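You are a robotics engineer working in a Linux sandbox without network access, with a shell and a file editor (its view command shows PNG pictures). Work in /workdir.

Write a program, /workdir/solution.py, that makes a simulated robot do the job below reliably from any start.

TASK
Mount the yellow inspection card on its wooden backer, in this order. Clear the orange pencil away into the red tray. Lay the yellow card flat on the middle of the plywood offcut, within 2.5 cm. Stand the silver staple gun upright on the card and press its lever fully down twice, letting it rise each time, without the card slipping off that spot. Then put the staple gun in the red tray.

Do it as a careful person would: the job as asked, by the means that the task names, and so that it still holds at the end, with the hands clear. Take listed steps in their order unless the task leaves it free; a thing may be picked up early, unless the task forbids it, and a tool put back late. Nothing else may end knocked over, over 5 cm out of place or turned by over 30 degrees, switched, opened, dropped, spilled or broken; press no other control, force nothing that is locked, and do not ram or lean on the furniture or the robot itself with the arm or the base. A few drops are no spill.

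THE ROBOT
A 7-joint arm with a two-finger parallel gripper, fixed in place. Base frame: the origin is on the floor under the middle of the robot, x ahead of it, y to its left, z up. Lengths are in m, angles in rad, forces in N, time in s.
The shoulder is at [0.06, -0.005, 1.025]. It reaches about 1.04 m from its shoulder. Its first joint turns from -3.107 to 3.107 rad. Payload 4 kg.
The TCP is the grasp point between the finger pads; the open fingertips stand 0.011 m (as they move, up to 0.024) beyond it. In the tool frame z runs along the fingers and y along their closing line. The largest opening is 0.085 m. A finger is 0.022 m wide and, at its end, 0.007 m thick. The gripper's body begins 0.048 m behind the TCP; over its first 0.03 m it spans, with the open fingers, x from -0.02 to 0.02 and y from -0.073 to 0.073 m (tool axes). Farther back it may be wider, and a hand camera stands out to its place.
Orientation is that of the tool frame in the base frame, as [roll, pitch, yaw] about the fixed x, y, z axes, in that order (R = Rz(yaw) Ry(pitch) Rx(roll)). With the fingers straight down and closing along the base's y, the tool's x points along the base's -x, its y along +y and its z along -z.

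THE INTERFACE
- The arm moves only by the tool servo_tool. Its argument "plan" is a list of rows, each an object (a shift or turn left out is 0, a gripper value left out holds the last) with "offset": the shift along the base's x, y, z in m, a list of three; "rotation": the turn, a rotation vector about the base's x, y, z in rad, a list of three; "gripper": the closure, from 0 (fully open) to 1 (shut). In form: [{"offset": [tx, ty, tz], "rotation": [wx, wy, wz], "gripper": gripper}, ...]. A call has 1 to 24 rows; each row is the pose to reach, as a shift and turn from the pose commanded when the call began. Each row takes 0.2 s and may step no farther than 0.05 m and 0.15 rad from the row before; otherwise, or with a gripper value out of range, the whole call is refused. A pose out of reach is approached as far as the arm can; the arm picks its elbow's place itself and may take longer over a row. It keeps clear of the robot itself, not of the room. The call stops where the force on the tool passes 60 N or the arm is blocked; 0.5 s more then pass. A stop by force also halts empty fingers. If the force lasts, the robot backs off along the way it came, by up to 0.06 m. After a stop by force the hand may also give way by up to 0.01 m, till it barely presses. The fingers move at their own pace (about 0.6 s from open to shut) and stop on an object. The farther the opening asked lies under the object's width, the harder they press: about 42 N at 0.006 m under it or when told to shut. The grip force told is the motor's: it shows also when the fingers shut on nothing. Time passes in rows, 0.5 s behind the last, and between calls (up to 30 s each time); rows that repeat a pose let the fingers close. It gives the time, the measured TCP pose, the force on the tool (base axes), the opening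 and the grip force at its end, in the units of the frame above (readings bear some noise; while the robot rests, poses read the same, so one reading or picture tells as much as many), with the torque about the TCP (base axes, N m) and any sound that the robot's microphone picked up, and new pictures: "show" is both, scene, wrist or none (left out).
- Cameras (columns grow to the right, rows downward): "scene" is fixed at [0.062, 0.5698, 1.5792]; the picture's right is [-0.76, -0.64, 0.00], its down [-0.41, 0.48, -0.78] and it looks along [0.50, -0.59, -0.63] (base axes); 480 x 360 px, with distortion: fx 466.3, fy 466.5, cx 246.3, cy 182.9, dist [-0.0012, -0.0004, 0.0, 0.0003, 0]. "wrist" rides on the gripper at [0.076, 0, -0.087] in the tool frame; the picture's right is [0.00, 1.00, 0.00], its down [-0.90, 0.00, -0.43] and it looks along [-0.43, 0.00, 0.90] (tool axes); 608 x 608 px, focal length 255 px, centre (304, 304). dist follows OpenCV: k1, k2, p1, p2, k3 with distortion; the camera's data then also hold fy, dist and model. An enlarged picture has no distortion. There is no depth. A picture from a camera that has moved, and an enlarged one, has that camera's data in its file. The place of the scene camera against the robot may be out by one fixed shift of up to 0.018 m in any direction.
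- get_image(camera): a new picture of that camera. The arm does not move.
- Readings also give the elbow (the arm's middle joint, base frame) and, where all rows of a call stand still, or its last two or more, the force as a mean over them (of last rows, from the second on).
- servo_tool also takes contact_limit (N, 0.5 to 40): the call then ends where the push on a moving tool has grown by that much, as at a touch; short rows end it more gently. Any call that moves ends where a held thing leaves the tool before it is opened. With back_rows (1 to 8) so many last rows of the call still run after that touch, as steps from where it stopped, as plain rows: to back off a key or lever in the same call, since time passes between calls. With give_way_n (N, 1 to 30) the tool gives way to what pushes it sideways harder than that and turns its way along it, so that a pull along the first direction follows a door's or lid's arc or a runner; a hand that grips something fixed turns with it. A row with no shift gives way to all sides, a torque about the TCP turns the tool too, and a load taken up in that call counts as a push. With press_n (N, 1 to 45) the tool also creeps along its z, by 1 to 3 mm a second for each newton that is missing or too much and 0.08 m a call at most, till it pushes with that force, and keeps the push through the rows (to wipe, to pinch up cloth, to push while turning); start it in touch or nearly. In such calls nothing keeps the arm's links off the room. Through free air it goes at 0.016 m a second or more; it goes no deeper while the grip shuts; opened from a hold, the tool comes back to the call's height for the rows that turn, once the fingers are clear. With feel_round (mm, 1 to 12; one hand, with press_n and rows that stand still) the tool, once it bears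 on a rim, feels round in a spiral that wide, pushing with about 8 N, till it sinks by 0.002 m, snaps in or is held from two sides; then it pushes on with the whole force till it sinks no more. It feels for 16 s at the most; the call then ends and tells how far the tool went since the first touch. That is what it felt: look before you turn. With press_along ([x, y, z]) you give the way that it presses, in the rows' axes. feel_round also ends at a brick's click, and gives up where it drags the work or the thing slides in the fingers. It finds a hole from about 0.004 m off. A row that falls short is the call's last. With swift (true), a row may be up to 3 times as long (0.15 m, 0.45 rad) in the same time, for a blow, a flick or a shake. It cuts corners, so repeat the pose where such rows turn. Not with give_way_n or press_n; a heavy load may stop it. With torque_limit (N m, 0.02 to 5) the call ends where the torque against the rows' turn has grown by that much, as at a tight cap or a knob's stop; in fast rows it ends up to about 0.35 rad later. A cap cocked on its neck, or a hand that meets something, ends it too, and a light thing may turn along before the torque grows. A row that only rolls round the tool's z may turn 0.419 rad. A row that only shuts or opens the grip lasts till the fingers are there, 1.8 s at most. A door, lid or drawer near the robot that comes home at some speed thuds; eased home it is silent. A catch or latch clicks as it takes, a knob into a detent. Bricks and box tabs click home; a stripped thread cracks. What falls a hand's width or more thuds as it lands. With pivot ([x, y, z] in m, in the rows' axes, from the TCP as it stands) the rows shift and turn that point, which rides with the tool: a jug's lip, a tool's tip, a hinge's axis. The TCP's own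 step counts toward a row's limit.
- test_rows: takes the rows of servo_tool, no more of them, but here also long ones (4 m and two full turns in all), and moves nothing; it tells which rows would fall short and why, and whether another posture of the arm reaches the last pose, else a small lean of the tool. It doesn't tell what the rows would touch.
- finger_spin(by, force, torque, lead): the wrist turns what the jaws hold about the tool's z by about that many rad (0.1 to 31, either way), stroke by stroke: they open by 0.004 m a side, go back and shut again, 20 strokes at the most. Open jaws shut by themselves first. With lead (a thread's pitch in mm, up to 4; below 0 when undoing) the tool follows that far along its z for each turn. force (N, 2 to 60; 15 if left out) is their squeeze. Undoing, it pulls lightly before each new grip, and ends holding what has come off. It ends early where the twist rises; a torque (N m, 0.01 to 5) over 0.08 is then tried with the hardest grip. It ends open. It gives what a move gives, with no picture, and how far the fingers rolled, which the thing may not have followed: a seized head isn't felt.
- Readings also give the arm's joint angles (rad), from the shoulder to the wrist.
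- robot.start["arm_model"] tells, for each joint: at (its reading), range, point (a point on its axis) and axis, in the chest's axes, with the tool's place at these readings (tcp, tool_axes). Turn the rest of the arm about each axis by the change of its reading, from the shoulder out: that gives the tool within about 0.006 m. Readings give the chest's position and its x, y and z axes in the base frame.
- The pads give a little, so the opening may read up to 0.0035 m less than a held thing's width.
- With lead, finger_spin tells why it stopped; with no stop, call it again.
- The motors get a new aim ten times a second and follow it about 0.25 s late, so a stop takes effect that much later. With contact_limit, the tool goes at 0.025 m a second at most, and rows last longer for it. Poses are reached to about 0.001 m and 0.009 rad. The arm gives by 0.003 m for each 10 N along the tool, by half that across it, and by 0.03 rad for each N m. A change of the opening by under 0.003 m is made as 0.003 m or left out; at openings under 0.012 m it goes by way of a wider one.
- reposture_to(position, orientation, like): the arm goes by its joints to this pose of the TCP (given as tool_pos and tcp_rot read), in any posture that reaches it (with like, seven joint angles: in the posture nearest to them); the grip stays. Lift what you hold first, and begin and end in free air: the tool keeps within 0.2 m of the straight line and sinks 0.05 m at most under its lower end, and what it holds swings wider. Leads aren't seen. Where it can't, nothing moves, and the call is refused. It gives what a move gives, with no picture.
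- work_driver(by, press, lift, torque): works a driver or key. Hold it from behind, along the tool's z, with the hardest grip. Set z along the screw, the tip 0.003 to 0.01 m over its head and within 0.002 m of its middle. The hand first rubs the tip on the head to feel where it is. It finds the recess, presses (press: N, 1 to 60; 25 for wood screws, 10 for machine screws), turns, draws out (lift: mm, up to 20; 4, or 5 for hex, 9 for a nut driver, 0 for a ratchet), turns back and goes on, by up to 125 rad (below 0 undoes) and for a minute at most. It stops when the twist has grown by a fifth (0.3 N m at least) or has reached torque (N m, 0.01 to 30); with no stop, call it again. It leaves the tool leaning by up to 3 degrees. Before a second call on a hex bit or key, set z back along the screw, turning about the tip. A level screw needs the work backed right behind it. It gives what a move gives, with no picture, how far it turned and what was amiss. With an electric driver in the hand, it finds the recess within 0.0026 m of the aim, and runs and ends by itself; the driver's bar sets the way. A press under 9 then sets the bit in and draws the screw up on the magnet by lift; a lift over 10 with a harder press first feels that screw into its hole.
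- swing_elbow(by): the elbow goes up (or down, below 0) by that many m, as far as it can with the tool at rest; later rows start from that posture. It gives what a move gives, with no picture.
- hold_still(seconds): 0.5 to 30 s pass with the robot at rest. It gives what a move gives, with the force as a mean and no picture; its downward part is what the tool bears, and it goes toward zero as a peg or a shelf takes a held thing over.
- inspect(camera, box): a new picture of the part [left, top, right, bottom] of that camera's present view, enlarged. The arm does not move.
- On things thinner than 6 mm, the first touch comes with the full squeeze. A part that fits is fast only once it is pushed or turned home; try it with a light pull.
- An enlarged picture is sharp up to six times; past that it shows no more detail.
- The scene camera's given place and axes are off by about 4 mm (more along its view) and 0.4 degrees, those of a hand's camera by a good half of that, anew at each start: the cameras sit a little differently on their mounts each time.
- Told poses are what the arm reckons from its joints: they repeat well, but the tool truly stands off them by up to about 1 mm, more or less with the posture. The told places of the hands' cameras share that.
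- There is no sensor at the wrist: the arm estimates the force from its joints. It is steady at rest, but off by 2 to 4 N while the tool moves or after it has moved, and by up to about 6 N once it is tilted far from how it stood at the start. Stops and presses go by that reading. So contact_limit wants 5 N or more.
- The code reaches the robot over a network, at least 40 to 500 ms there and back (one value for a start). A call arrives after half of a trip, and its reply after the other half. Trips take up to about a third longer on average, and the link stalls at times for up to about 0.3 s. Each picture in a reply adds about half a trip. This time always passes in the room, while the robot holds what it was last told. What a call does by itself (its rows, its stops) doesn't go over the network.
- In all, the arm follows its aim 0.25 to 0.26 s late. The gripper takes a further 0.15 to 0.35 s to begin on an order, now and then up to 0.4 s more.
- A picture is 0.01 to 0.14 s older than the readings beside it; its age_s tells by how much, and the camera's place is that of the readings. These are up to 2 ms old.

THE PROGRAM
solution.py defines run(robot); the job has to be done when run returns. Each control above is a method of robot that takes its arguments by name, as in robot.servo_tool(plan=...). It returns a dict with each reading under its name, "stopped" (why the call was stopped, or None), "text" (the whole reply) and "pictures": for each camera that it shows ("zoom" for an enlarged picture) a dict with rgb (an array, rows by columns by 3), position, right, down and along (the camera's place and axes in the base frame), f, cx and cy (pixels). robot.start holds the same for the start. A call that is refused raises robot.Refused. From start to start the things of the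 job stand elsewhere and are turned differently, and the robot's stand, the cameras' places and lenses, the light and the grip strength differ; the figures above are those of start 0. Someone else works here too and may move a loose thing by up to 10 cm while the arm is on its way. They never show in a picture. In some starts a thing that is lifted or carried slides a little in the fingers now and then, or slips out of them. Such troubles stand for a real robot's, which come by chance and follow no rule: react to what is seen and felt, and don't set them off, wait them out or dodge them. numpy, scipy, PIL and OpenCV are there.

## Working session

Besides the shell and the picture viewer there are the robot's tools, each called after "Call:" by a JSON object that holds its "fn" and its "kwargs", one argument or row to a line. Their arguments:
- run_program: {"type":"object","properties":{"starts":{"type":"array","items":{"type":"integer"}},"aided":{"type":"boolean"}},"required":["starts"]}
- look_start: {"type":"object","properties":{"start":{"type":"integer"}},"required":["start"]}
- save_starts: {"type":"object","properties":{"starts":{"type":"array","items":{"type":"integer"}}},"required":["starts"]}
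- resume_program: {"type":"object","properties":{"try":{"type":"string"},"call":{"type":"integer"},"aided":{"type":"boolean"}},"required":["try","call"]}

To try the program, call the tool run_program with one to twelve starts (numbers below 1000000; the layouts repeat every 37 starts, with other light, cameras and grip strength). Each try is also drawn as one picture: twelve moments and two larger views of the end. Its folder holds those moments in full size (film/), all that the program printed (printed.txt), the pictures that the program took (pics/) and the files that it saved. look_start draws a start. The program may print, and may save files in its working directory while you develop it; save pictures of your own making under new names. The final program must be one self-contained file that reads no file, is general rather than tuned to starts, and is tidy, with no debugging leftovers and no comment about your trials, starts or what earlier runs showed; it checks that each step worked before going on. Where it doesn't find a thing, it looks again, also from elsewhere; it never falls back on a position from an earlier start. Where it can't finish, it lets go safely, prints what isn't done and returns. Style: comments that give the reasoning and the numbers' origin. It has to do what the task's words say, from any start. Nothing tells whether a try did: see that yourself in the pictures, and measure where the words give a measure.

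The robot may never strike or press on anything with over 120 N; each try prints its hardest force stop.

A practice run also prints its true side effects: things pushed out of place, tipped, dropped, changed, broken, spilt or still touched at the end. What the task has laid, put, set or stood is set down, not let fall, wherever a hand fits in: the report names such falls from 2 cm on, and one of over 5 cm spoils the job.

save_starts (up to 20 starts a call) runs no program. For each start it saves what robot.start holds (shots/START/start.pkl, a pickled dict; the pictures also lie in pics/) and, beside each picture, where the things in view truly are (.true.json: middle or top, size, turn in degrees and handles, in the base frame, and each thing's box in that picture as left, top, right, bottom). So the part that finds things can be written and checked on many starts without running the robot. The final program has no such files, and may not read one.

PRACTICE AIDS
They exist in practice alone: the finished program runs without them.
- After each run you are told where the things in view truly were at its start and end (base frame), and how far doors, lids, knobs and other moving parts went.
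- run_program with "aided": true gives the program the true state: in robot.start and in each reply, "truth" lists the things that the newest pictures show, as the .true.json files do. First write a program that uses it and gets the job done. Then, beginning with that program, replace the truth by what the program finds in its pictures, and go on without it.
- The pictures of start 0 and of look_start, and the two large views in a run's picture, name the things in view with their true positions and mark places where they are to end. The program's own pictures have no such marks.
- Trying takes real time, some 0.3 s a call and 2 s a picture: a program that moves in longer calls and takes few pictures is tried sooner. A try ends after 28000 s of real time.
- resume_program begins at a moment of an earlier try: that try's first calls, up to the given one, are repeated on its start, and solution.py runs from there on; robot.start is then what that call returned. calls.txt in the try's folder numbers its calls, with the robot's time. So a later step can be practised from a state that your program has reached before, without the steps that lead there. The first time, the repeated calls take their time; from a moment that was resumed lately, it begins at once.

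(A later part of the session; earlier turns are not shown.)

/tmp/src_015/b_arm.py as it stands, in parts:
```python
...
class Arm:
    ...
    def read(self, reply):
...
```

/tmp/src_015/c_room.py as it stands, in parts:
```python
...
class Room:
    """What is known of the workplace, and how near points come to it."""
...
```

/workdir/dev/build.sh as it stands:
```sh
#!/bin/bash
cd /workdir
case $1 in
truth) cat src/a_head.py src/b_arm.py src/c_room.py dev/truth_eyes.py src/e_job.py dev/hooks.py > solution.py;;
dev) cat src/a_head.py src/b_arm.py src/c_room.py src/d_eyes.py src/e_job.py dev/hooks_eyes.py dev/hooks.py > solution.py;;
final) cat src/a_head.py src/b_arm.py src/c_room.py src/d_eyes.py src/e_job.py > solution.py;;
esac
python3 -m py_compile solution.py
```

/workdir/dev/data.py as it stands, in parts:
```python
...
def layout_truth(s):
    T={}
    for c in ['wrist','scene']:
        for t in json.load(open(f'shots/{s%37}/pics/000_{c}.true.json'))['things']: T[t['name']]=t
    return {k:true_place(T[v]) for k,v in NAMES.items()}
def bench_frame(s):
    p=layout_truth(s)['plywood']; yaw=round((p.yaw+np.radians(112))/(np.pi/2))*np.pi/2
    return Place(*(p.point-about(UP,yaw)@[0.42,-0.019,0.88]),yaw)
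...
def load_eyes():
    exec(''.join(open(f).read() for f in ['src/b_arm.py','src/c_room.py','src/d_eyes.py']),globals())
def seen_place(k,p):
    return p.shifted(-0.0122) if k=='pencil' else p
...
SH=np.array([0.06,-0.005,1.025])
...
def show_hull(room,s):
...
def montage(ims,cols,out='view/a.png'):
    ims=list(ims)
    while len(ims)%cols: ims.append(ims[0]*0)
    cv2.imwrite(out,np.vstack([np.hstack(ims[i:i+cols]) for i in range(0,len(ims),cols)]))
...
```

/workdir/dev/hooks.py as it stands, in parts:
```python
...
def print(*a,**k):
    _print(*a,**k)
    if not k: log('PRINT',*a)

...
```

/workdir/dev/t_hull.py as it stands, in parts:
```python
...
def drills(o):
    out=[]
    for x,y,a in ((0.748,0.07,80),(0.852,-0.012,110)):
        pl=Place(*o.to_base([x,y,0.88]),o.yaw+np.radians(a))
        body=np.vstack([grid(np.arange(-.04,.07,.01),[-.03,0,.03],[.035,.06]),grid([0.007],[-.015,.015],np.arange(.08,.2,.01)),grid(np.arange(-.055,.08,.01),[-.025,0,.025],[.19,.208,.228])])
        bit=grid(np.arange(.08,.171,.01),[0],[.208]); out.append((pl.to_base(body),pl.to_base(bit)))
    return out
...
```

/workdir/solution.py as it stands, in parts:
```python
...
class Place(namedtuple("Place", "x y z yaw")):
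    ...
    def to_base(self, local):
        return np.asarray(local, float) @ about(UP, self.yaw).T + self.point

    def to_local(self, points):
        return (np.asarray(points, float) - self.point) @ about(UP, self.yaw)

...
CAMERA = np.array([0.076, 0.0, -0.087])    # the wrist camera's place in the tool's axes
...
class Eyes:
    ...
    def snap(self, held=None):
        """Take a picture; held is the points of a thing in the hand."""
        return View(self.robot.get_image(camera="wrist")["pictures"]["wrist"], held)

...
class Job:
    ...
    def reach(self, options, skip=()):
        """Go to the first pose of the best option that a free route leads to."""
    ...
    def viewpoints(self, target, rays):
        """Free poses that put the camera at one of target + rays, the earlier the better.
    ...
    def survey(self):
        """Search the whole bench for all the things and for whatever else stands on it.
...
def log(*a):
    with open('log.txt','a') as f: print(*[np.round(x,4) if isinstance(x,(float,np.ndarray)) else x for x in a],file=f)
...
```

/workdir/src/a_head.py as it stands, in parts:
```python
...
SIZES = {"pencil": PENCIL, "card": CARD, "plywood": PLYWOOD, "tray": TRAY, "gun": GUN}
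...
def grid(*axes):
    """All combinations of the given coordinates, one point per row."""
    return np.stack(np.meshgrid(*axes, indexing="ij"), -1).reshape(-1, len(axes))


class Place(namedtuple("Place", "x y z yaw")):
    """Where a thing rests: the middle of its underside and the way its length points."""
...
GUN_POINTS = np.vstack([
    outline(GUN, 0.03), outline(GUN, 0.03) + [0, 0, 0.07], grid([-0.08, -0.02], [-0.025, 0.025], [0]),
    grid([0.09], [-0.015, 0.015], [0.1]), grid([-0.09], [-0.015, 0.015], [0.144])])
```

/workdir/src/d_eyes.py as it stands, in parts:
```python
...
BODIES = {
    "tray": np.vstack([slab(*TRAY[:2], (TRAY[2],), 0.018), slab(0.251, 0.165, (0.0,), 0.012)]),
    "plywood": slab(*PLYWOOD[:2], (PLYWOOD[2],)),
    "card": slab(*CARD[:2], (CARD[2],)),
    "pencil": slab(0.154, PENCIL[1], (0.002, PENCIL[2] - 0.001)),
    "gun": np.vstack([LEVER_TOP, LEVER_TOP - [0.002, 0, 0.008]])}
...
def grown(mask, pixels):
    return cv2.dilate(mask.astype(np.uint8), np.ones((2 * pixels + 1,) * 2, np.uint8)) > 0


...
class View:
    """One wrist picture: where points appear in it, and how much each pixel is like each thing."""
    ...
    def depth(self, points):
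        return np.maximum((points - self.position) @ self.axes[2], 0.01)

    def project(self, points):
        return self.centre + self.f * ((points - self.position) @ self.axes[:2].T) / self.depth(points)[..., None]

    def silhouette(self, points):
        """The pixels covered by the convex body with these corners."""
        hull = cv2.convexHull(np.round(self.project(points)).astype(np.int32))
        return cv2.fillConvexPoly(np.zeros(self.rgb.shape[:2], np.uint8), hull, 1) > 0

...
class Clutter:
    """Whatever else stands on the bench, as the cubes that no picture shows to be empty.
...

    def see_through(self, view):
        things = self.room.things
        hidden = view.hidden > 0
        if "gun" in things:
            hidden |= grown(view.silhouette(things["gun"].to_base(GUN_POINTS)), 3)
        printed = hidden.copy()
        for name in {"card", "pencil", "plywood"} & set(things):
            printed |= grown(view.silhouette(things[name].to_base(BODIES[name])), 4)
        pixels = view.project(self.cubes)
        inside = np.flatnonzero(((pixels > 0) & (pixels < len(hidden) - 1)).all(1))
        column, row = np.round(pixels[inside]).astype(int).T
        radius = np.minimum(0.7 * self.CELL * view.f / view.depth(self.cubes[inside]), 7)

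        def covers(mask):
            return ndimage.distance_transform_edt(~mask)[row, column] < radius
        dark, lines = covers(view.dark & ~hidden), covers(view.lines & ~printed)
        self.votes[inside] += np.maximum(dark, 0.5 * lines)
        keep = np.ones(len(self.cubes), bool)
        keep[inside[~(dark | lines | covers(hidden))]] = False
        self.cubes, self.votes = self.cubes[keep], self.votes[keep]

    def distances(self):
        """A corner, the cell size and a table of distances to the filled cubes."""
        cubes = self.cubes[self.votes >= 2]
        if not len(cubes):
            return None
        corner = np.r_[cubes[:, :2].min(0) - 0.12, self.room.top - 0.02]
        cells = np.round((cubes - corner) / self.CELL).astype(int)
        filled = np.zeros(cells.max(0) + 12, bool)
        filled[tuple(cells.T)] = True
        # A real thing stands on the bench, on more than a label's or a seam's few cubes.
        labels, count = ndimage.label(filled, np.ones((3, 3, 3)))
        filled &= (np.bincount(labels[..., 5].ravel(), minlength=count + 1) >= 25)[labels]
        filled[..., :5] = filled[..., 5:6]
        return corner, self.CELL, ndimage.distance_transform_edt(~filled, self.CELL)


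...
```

View /workdir/view/a.png

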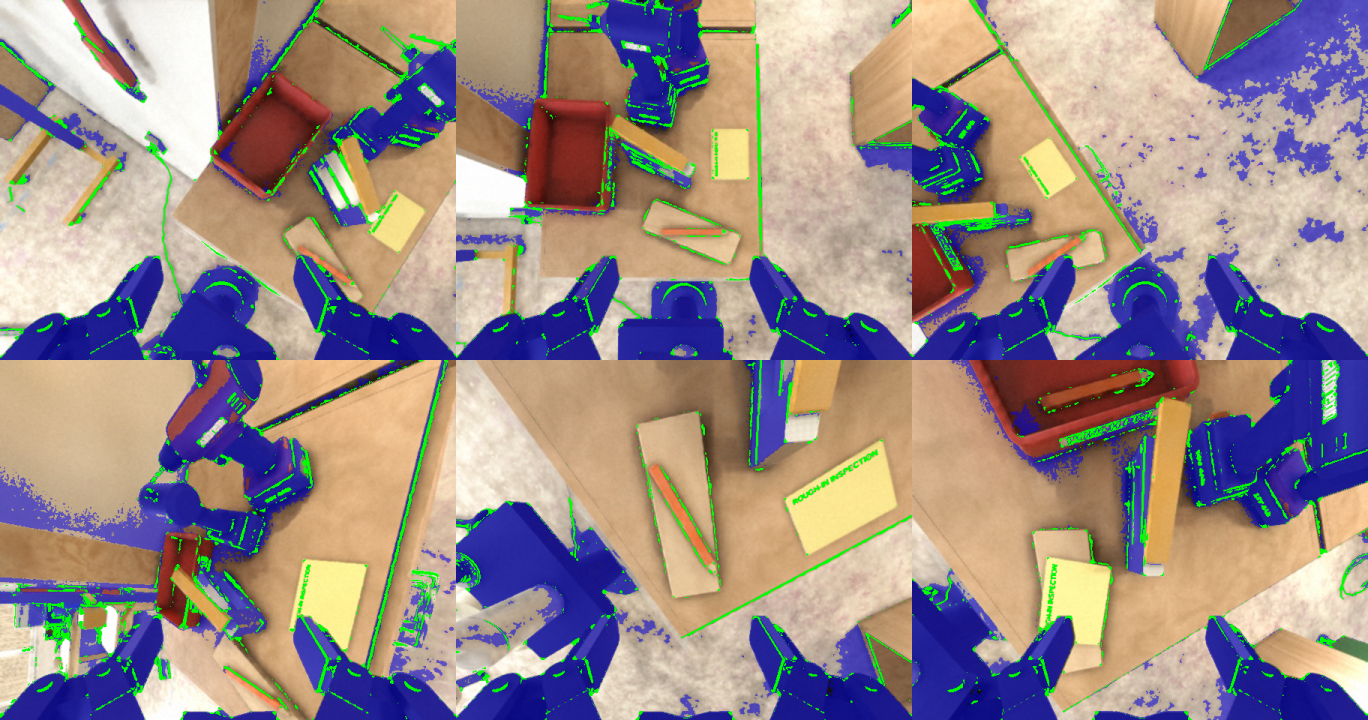

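```bash
cd /workdir && cat dev/t_hull.py; cat > dev/exp_survey2.py <<'E'

def run(robot):
    job=Job(robot); job.survey(); room=job.room; inw=-np.sign(room.end)
    for out,along in ((-0.08,0.32),(-0.34,0.28),(0.0,0.47)):
        target=room.edge.to_base([-0.25,room.end+0.42*inw,0.0])
        rays=[room.edge.to_base([out,room.end+(along-b)*inw,h])-target for b in (0,0.04,0.08) for h in (0.48,0.44)]
        try:
            job.reach(job.viewpoints(target,rays)); job.eyes.snap()
            p=job.arm.pose; l=room.edge.to_local(p.p+p.R@CAMERA); log('cam',l[0],(l[1]-room.end)*inw,l[2])
        except Setback as e: log('fail',e)
E
dev/build.sh dev; cat dev/exp_survey2.py >> solution.py
```

```text
exec(open('dev/data.py').read()); load_eyes()
np.set_printoptions(precision=1,suppress=True,linewidth=170)
def drills(o):
    out=[]
    for x,y,a in ((0.748,0.07,80),(0.852,-0.012,110)):
        pl=Place(*o.to_base([x,y,0.88]),o.yaw+np.radians(a))
        body=np.vstack([grid(np.arange(-.04,.07,.01),[-.03,0,.03],[.035,.06]),grid([0.007],[-.015,.015],np.arange(.08,.2,.01)),grid(np.arange(-.055,.08,.01),[-.025,0,.025],[.19,.208,.228])])
        bit=grid(np.arange(.08,.171,.01),[0],[.208]); out.append((pl.to_base(body),pl.to_base(bit)))
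    return out
ims=[]
for s,r,ds in surveys(sys.argv[1]):
    views=[View(d['pic']) for d in ds]; room=Room(); T=layout_truth(s); o=bench_frame(s)
    room.things.update({k:seen_place(k,T[k]) for k in T}); room.top=0.88; room.edge=Place(*o.to_base([0.7,-0.2,0.88]),o.yaw-np.pi/2); room.end=-0.4
    c=Clutter(room,SH); D=drills(o); txt=[]
    later=[View(pickle.load(open(f,'rb'))['pic']) for f in sorted(glob.glob(r+'/v00[67].pkl'))]
    for vs in (views[:3],views[3:4],later):
        for v in vs: c.carve(v)
        room.clutter=corner,cell,field=c.distances(); ims.append(show_hull(room,s))
        dist=lambda P:ndimage.map_coordinates(field,((P-corner)/cell).T,order=1,cval=1).max()*1000
        cubes=np.argwhere(field==0)*cell+corner; allp=np.vstack([np.vstack(d) for d in D])
        far=np.linalg.norm(cubes[:,None]-allp,axis=2).min(1)>0.04; l=o.to_local(cubes)
        txt.append(f'miss {np.array([dist(p) for d in D for p in d]).round().astype(int)} phantom {int((far&(l[:,0]<0.8)).sum())}')
    print(s,*txt,sep=' | ')
montage([cv2.resize(i,None,fx=0.8,fy=0.8,interpolation=cv2.INTER_AREA) for i in ims],6)
```

Call:
{"fn": "run_program", "kwargs": {
  "starts": [111,112,116,132],
  "aided": true
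}}

```text
start 111: the program ran to its end; ended at 35 s after 13 calls; force stops 0; side effects: none; picture: runs/017_start111/film.png
truly, at the start (base frame, m): carpenter pencil middle [0.47, -0.031, 0.902], turned -90.0 degrees; punch list tray top [0.656, 0.279, 0.884], turned -3.0 degrees; inspection placard middle [0.681, -0.124, 0.881], turned 0.0 degrees; plywood offcut middle [0.47, -0.019, 0.889], turned -112.0 degrees; staple gun middle [0.641, 0.06, 0.93], turned -118.0 degrees; staple gun lever middle [0.646, 0.069, 1.003], turned to -0.0 degrees (shut 0.0, open 17.0); impact driver direction switch middle [0.794, 0.049, 1.126], turned to 0.0 degrees (shut 0.0, open 50.0)
truly, at the end (base frame, m): carpenter pencil middle [0.47, -0.031, 0.902], turned -90.0 degrees; punch list tray top [0.656, 0.279, 0.884], turned -3.0 degrees; inspection placard middle [0.681, -0.124, 0.881], turned 0.0 degrees; plywood offcut middle [0.47, -0.019, 0.889], turned -112.0 degrees; staple gun middle [0.641, 0.06, 0.93], turned -118.0 degrees; staple gun lever middle [0.646, 0.069, 1.003], turned to -0.0 degrees (shut 0.0, open 17.0); impact driver direction switch middle [0.794, 0.049, 1.126], turned to 0.0 degrees (shut 0.0, open 50.0); impact driver chuck middle [0.809, 0.134, 1.088], turned to -0.0 degrees (shut 0.0, open 360.0); impact driver middle [0.798, 0.07, 1.028], turned 80.0 degrees; impact driver trigger middle [0.806, 0.116, 1.029], slid to -0.0 (shut 0.0, open 0.008); cordless drill chuck middle [0.872, 0.071, 1.088], turned to 0.0 degrees (shut 0.0, open 360.0); cordless drill direction switch middle [0.91, -0.033, 1.126], turned to -0.0 degrees (shut 0.0, open 50.0); cordless drill trigger middle [0.887, 0.031, 1.029], slid to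 -0.0 (shut 0.0, open 0.008); cordless drill middle [0.902, -0.012, 1.028], turned 110.0 degrees; battery pack release button middle [0.81, 0.142, 0.921], turned to -0.0 degrees (shut 0.0, open 14.0); battery pack middle [0.8, 0.083, 0.909], turned 80.0 degrees
truly, parts that move: staple gun lever turns from 0 (shut) to 17 (open) degrees: -0 at the start, -0 to -0 on the way, -0 at the end; impact driver direction switch turns from 0 (shut) to 50 (open) degrees: 0 at the start, 0 to 0 on the way, 0 at the end; impact driver chuck turns from 0 (shut) to 360 (open) degrees: -0 at the start, -0 to -0 on the way, -0 at the end; cordless drill direction switch turns from 0 (shut) to 50 (open) degrees: -0 at the start, -0 to -0 on the way, -0 at the end; cordless drill chuck turns from 0 (shut) to 360 (open) degrees: 0 at the start, 0 to 0 on the way, 0 at the end; battery pack release button turns from 0 (shut) to 14 (open) degrees: -0 at the start, -0 to -0 on the way, -0 at the end; cordless drill trigger slides from 0 (shut) to 8 (open) mm: -0 at the start, -0 to -0 on the way, -0 at the end; impact driver trigger slides from 0 (shut) to 8 (open) mm: -0 at the start, -0 to -0 on the way, -0 at the end

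start 112: the program ran to its end; ended at 47 s after 21 calls; force stops 0; side effects: none; picture: runs/017_start112/film.png
truly, at the start (base frame, m): carpenter pencil middle [0.469, 0.08, 0.902], turned 180.0 degrees; punch list tray top [0.797, -0.071, 0.884], turned 96.0 degrees; inspection placard middle [0.336, -0.408, 0.881], turned -90.0 degrees; plywood offcut middle [0.481, 0.08, 0.889], turned 158.0 degrees; staple gun middle [0.363, -0.104, 0.93], turned -33.0 degrees; staple gun lever middle [0.355, -0.099, 1.003], turned to -0.0 degrees (shut 0.0, open 17.0); cordless drill direction switch middle [0.467, -0.36, 1.126], turned to -0.0 degrees (shut 0.0, open 50.0); impact driver direction switch middle [0.549, -0.244, 1.126], turned to 0.0 degrees (shut 0.0, open 50.0); cordless drill middle [0.488, -0.352, 1.028], turned 20.0 degrees; cordless drill chuck middle [0.571, -0.322, 1.088], turned to 0.0 degrees (shut 0.0, open 360.0); cordless drill trigger middle [0.531, -0.337, 1.029], slid to -0.0 (shut 0.0, open 0.008); impact driver middle [0.57, -0.248, 1.028], turned -10.0 degrees; impact driver chuck middle [0.634, -0.259, 1.088], turned to -0.0 degrees (shut 0.0, open 360.0); impact driver trigger middle [0.616, -0.256, 1.029], slid to -0.0 (shut 0.0, open 0.008); battery pack middle [0.499, -0.348, 0.909], turned 20.0 degrees; battery pack release button middle [0.556, -0.328, 0.921], turned to -0.0 degrees (shut 0.0, open 14.0)
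truly, at the end (base frame, m): carpenter pencil middle [0.469, 0.08, 0.902], turned 180.0 degrees; punch list tray top [0.797, -0.071, 0.884], turned 96.0 degrees; inspection placard middle [0.336, -0.408, 0.881], turned -90.0 degrees; plywood offcut middle [0.481, 0.08, 0.889], turned 158.0 degrees; staple gun middle [0.363, -0.104, 0.93], turned -33.0 degrees; staple gun lever middle [0.355, -0.099, 1.003], turned to -0.0 degrees (shut 0.0, open 17.0); cordless drill direction switch middle [0.467, -0.36, 1.126], turned to -0.0 degrees (shut 0.0, open 50.0); impact driver direction switch middle [0.549, -0.244, 1.126], turned to 0.0 degrees (shut 0.0, open 50.0); cordless drill chuck middle [0.571, -0.322, 1.088], turned to 0.0 degrees (shut 0.0, open 360.0); cordless drill middle [0.488, -0.352, 1.028], turned 20.0 degrees; impact driver middle [0.57, -0.248, 1.028], turned -10.0 degrees; impact driver chuck middle [0.634, -0.259, 1.088], turned to -0.0 degrees (shut 0.0, open 360.0); impact driver trigger middle [0.616, -0.256, 1.029], slid to -0.0 (shut 0.0, open 0.008); battery pack middle [0.499, -0.348, 0.909], turned 20.0 degrees; battery pack release button middle [0.556, -0.328, 0.921], turned to -0.0 degrees (shut 0.0, open 14.0); battery pack middle [0.583, -0.25, 0.909], turned -10.0 degrees
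truly, parts that move: staple gun lever turns from 0 (shut) to 17 (open) degrees: -0 at the start, -0 to -0 on the way, -0 at the end; cordless drill direction switch turns from 0 (shut) to 50 (open) degrees: -0 at the start, -0 to -0 on the way, -0 at the end; impact driver direction switch turns from 0 (shut) to 50 (open) degrees: 0 at the start, 0 to 0 on the way, 0 at the end; cordless drill chuck turns from 0 (shut) to 360 (open) degrees: 0 at the start, 0 to 0 on the way, 0 at the end; cordless drill trigger slides from 0 (shut) to 8 (open) mm: -0 at the start, -0 to -0 on the way, -0 at the end; impact driver chuck turns from 0 (shut) to 360 (open) degrees: -0 at the start, -0 to -0 on the way, -0 at the end; impact driver trigger slides from 0 (shut) to 8 (open) mm: -0 at the start, -0 to -0 on the way, -0 at the end; battery pack release button turns from 0 (shut) to 14 (open) degrees: -0 at the start, -0 to -0 on the way, -0 at the end

start 116: the program ran to its end; ended at 32 s after 13 calls; force stops 0; side effects: none; picture: runs/017_start116/film.png
truly, at the start (base frame, m): carpenter pencil middle [0.42, -0.031, 0.902], turned -90.0 degrees; punch list tray top [0.479, 0.289, 0.884], turned 7.0 degrees; inspection placard middle [0.651, -0.15, 0.881], turned 0.0 degrees; plywood offcut middle [0.42, -0.019, 0.889], turned -112.0 degrees; staple gun middle [0.64, 0.065, 0.93], turned 83.0 degrees; staple gun lever middle [0.639, 0.055, 1.003], turned to -0.0 degrees (shut 0.0, open 17.0); punch list tray middle [0.479, 0.289, 0.91], turned 7.0 degrees
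truly, at the end (base frame, m): carpenter pencil middle [0.42, -0.031, 0.902], turned -90.0 degrees; punch list tray top [0.479, 0.289, 0.884], turned 7.0 degrees; inspection placard middle [0.651, -0.15, 0.881], turned 0.0 degrees; plywood offcut middle [0.42, -0.019, 0.889], turned -112.0 degrees; staple gun middle [0.64, 0.065, 0.93], turned 83.0 degrees; staple gun lever middle [0.639, 0.055, 1.003], turned to -0.0 degrees (shut 0.0, open 17.0); impact driver direction switch middle [0.744, 0.049, 1.126], turned to 0.0 degrees (shut 0.0, open 50.0); impact driver chuck middle [0.759, 0.134, 1.088], turned to -0.0 degrees (shut 0.0, open 360.0); impact driver middle [0.748, 0.07, 1.028], turned 80.0 degrees; impact driver trigger middle [0.756, 0.116, 1.029], slid to -0.0 (shut 0.0, open 0.008); cordless drill chuck middle [0.822, 0.071, 1.088], turned to 0.0 degrees (shut 0.0, open 360.0); cordless drill direction switch middle [0.86, -0.033, 1.126], turned to -0.0 degrees (shut 0.0, open 50.0); cordless drill trigger middle [0.837, 0.031, 1.029], slid to -0.0 (shut 0.0, open 0.008); cordless drill middle [0.852, -0.012, 1.028], turned 110.0 degrees; battery pack middle [0.75, 0.083, 0.909], turned 80.0 degrees; battery pack release button middle [0.76, 0.142, 0.921], turned to -0.0 degrees (shut 0.0, open 14.0)
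truly, parts that move: staple gun lever turns from 0 (shut) to 17 (open) degrees: -0 at the start, -0 to -0 on the way, -0 at the end; impact driver direction switch turns from 0 (shut) to 50 (open) degrees: 0 at the start, 0 to 0 on the way, 0 at the end; impact driver chuck turns from 0 (shut) to 360 (open) degrees: -0 at the start, -0 to -0 on the way, -0 at the end; impact driver trigger slides from 0 (shut) to 8 (open) mm: -0 at the start, -0 to -0 on the way, -0 at the end; cordless drill chuck turns from 0 (shut) to 360 (open) degrees: 0 at the start, 0 to 0 on the way, 0 at the end; cordless drill direction switch turns from 0 (shut) to 50 (open) degrees: -0 at the start, -0 to -0 on the way, -0 at the end; cordless drill trigger slides from 0 (shut) to 8 (open) mm: -0 at the start, -0 to -0 on the way, -0 at the end; battery pack release button turns from 0 (shut) to 14 (open) degrees: -0 at the start, -0 to -0 on the way, -0 at the end

start 132: the program ran to its end; ended at 41 s after 15 calls; force stops 0; side effects: none; picture: runs/017_start132/film.png
truly, at the start (base frame, m): carpenter pencil middle [0.469, 0.08, 0.902], turned 180.0 degrees; punch list tray top [0.75, -0.09, 0.884], turned -90.0 degrees; inspection placard middle [0.361, -0.384, 0.881], turned -90.0 degrees; plywood offcut middle [0.481, 0.08, 0.889], turned 158.0 degrees; staple gun middle [0.53, -0.09, 0.93], turned 180.0 degrees; staple gun lever middle [0.54, -0.09, 1.003], turned to -0.0 degrees (shut 0.0, open 17.0)
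truly, at the end (base frame, m): carpenter pencil middle [0.469, 0.08, 0.902], turned 180.0 degrees; punch list tray top [0.75, -0.09, 0.884], turned -90.0 degrees; inspection placard middle [0.361, -0.384, 0.881], turned -90.0 degrees; plywood offcut middle [0.481, 0.08, 0.889], turned 158.0 degrees; staple gun middle [0.53, -0.09, 0.93], turned 180.0 degrees; staple gun lever middle [0.54, -0.09, 1.003], turned to -0.0 degrees (shut 0.0, open 17.0); cordless drill direction switch middle [0.467, -0.36, 1.126], turned to -0.0 degrees (shut 0.0, open 50.0); impact driver direction switch middle [0.549, -0.244, 1.126], turned to 0.0 degrees (shut 0.0, open 50.0); cordless drill chuck middle [0.571, -0.322, 1.088], turned to 0.0 degrees (shut 0.0, open 360.0); cordless drill middle [0.488, -0.352, 1.028], turned 20.0 degrees; impact driver middle [0.57, -0.248, 1.028], turned -10.0 degrees; impact driver chuck middle [0.634, -0.259, 1.088], turned to -0.0 degrees (shut 0.0, open 360.0); impact driver trigger middle [0.616, -0.256, 1.029], slid to -0.0 (shut 0.0, open 0.008); battery pack middle [0.499, -0.348, 0.909], turned 20.0 degrees; battery pack release button middle [0.556, -0.328, 0.921], turned to -0.0 degrees (shut 0.0, open 14.0); battery pack middle [0.583, -0.25, 0.909], turned -10.0 degrees
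truly, parts that move: staple gun lever turns from 0 (shut) to 17 (open) degrees: -0 at the start, -0 to -0 on the way, -0 at the end; impact driver direction switch turns from 0 (shut) to 50 (open) degrees: 0 at the start, 0 to 0 on the way, 0 at the end; impact driver chuck turns from 0 (shut) to 360 (open) degrees: -0 at the start, -0 to -0 on the way, -0 at the end; cordless drill direction switch turns from 0 (shut) to 50 (open) degrees: -0 at the start, -0 to -0 on the way, -0 at the end; cordless drill chuck turns from 0 (shut) to 360 (open) degrees: 0 at the start, 0 to 0 on the way, 0 at the end; impact driver trigger slides from 0 (shut) to 8 (open) mm: -0 at the start, -0 to -0 on the way, -0 at the end; cordless drill trigger slides from 0 (shut) to 8 (open) mm: -0 at the start, -0 to -0 on the way, -0 at the end; battery pack release button turns from 0 (shut) to 14 (open) degrees: -0 at the start, -0 to -0 on the way, -0 at the end
```

```bash
cd /workdir && grep -h 'cam\|fail' runs/017*/log.txt | tr '\n' ';'; python3 - <<'E'
import pickle,cv2,numpy as np,glob
rows=[]
for s in (111,132):
    rows.append(np.hstack([cv2.resize(pickle.load(open(f'runs/017_start{s}/v00{i}.pkl','rb'))['pic']['rgb'][:480,:,::-1],None,fx=.6,fy=.6,interpolation=cv2.INTER_AREA) for i in (4,5,6,7)]))
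cv2.imwrite('view/a.png',np.vstack(rows))
E
```

```text
cam -0.0794 0.3198 0.4403;cam -0.3397 0.2794 0.4809;fail no room to look;cam -0.0795 0.3197 0.4802;fail no room to look;cam 0.0003 0.4705 0.4804;cam -0.08 0.3201 0.4797;cam -0.3398 0.2796 0.4804;fail no room to look;cam -0.0794 0.3205 0.4791;fail no room to look;cam 0.0004 0.4692 0.4808;Traceback (most recent call last):
  File "<stdin>", line 4, in <module>
FileNotFoundError: [Errno 2] No such file or directory: 'runs/017_start111/v007.pkl'
```

View /workdir/view/a.png

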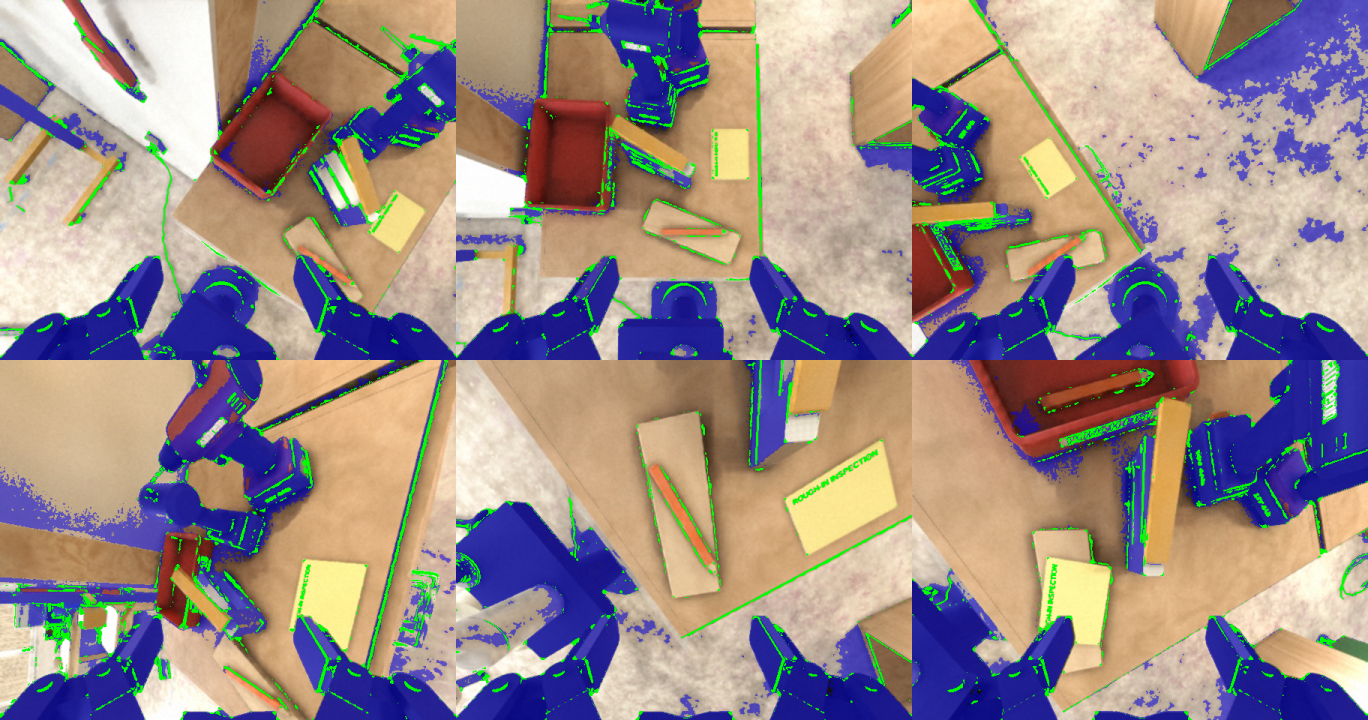

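```bash
cd /workdir && python3 - <<'E'
s=open('src/d_eyes.py').read()
i=s.index('    def see_through(self, view):'); j=s.index('    def distances(self):')
s=s[:i]+'''    def see_through(self, view):
        things = self.room.things

        def shape(name, points, margin):
            if name not in things:
                return np.zeros_like(view.dark)
            return grown(view.silhouette(things[name].to_base(points)), margin)
        pixels = view.project(self.cubes)
        inside = np.flatnonzero(((pixels > 0) & (pixels < len(view.dark) - 1)).all(1))
        cubes, (column, row) = self.cubes[inside], np.round(pixels[inside]).astype(int).T
        radius = np.minimum(0.7 * self.CELL * view.f / view.depth(cubes), 7)

        def covers(mask):
            return ndimage.distance_transform_edt(~mask)[row, column] < radius
        # The gun is as grey as any tool. It tells nothing, except that the air
        # above it is empty if its lever shows in full.
        hand, gun, lever = view.hidden > 0, shape("gun", GUN_POINTS, 3), shape("gun", BODIES["gun"], 0)
        in_full = (view.like["gun"][lever] > 0.5).sum() > 0.8 * lever.sum()
        unknown = covers(hand) | covers(gun) & ~(in_full & (cubes[:, 2] > self.room.top + 0.16))
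        printed = np.any([shape(name, BODIES[name], 4) for name in ("card", "pencil", "plywood")], axis=0)
        red = (view.like["tray"] > 0.3) & ~shape("tray", BODIES["tray"], 4)
        dark, lines = covers((view.dark | red) & ~hand & ~gun), covers(view.lines & ~hand & ~gun & ~printed)
        self.votes[inside] += np.maximum(dark, 0.5 * lines)
        keep = np.ones(len(self.cubes), bool)
        keep[inside[~(dark | lines | unknown)]] = False
        # Shadows cling to the job's own things, and other things keep a finger's width off them.
        for name in {"gun", "tray"} & set(things):
            reach = np.array(SIZES[name]) * [0.5, 0.5, 1] + ([0.02, 0.025, 0.06] if name == "gun" else 0.015)
            keep &= (abs(things[name].to_local(self.cubes)) > reach).any(1)
        self.cubes, self.votes = self.cubes[keep], self.votes[keep]

'''+s[j:]
open('src/d_eyes.py','w').write(s)
s=open('dev/t_hull.py').read()
s=s[:s.index('ims=[]')]+'''def score(room,c,s):
    o=bench_frame(s); D=drills(o); room.clutter=corner,cell,field=c.distances()
    dist=lambda P:ndimage.map_coordinates(field,((P-corner)/cell).T,order=1,cval=1).max()*1000
    cubes=np.argwhere(field==0)*cell+corner; allp=np.vstack([np.vstack(d) for d in D])
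    far=np.linalg.norm(cubes[:,None]-allp,axis=2).min(1)>0.045; l=o.to_local(cubes)
    return f'miss {np.array([dist(p) for d in D for p in d]).round().astype(int)} ph {int((far&(l[:,0]<0.72)).sum())}'
if __name__=='__main__':
  ims=[]
  for r in sorted(glob.glob(sys.argv[1])):
    s=int(r.split('start')[1]); txt=[]
    for sub in eval(sys.argv[2]):
        room=Room(); T=layout_truth(s); o=bench_frame(s)
        room.things.update({k:seen_place(k,T[k]) for k in T}); room.top=0.88; room.edge=Place(*o.to_base([0.7,-0.2,0.88]),o.yaw-np.pi/2); room.end=-0.4
        c=Clutter(room,SH)
        for n in sub: c.see_through(View(pickle.load(open(f'{r}/v{n:03d}.pkl','rb'))['pic']))
        txt.append(score(room,c,s)); ims.append(show_hull(room,s))
    print(s,*txt,sep=' | ')
  montage([cv2.resize(i,None,fx=0.8,fy=0.8,interpolation=cv2.INTER_AREA) for i in ims],len(txt))
'''
open('dev/t_hull.py','w').write(s)
E
python3 dev/t_hull.py 'runs/017*' '[(1,2,3),(1,2,3,4),(1,2,3,5),(1,2,3,5,6),(1,2,3,4,5,6)]'
```

```text
111 | miss [47 44 97 23] ph 1912 | miss [18 24 76 17] ph 1780 | miss [18 24 76 17] ph 1666 | miss [19 25 52  3] ph 768 | miss [19 25 20  3] ph 625
112 | miss [22 70 42 21] ph 128 | miss [20 19 14  1] ph 108 | miss [20 20 14  2] ph 157 | miss [20 19 14  2] ph 78 | miss [20 19 14  2] ph 70
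116 | miss [31 75 71 12] ph 415 | miss [16 22 44  6] ph 260 | miss [16 44 44  6] ph 352 | miss [16 35 43  6] ph 161 | miss [16 35 14  6] ph 47
132 | miss [21 71 42 27] ph 107 | miss [20 21 14  6] ph 86 | miss [20 25 14  6] ph 222 | miss [20 25 14  2] ph 62 | miss [20 26 14  2] ph 49
```

View /workdir/view/a.png

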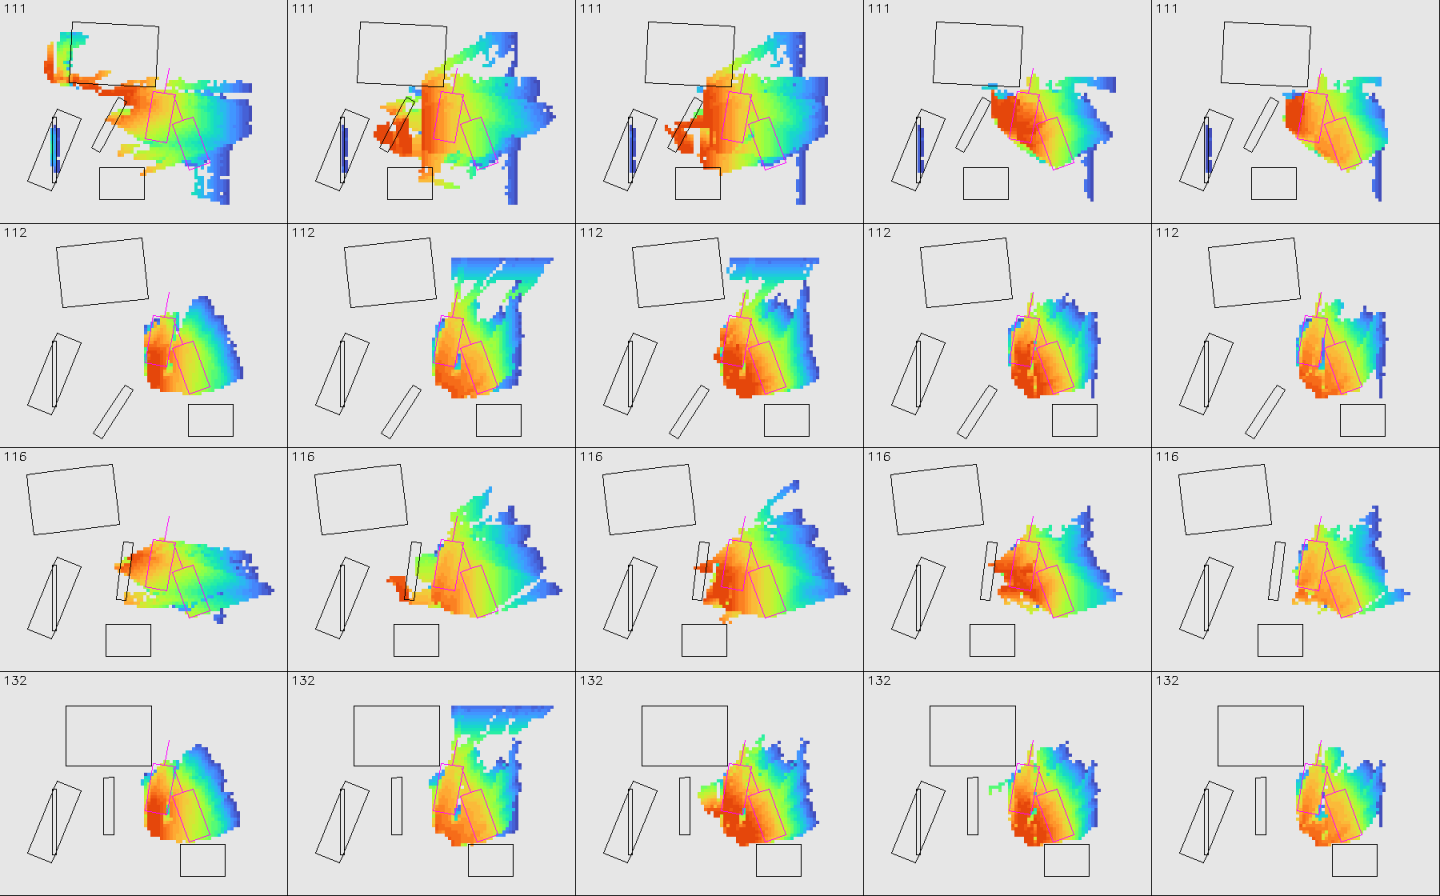

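```bash
cd /workdir && sed -i 's/red = (view.like\["tray"\] > 0.3) & ~shape("tray", BODIES\["tray"\], 4)/red = (view.like["tray"] > 0.3) \& ~shape("tray", BODIES["tray"], 4) \& ~printed/' src/d_eyes.py && cat > /tmp/a.py <<'E'
exec(open('dev/data.py').read()); load_eyes()
ims=[]
for s,ns in ((116,(1,2,4,5,6)),(132,(1,2,4,5,6))):
    o=bench_frame(s); pl=Place(*o.to_base([0.748,0.07,0.88]),o.yaw+np.radians(80))
    for n in ns:
        v=View(pickle.load(open(f'runs/017_start{s}/v{n:03d}.pkl','rb'))['pic']); im=v.rgb.astype(np.uint8)[...,::-1].copy()
        im[v.lines]=im[v.lines]//2+np.uint8([0,110,0])
        px=v.project(pl.to_base(grid([0.11,0.14,0.17],[0],[0.208]))); c=np.int32(px[1]); im=cv2.copyMakeBorder(im,200,200,200,200,0)
        c=np.clip(c,-150,750); im=cv2.resize(im[c[1]+155:c[1]+245,c[0]+155:c[0]+245],None,fx=3,fy=3,interpolation=cv2.INTER_NEAREST)
        for p in px: cv2.circle(im,tuple(np.int32((p-c+45.5)*3)),2,(255,0,255),-1)
        ims.append(im)
montage(ims,5)
E
python3 /tmp/a.py
```

```text
(no output)
```

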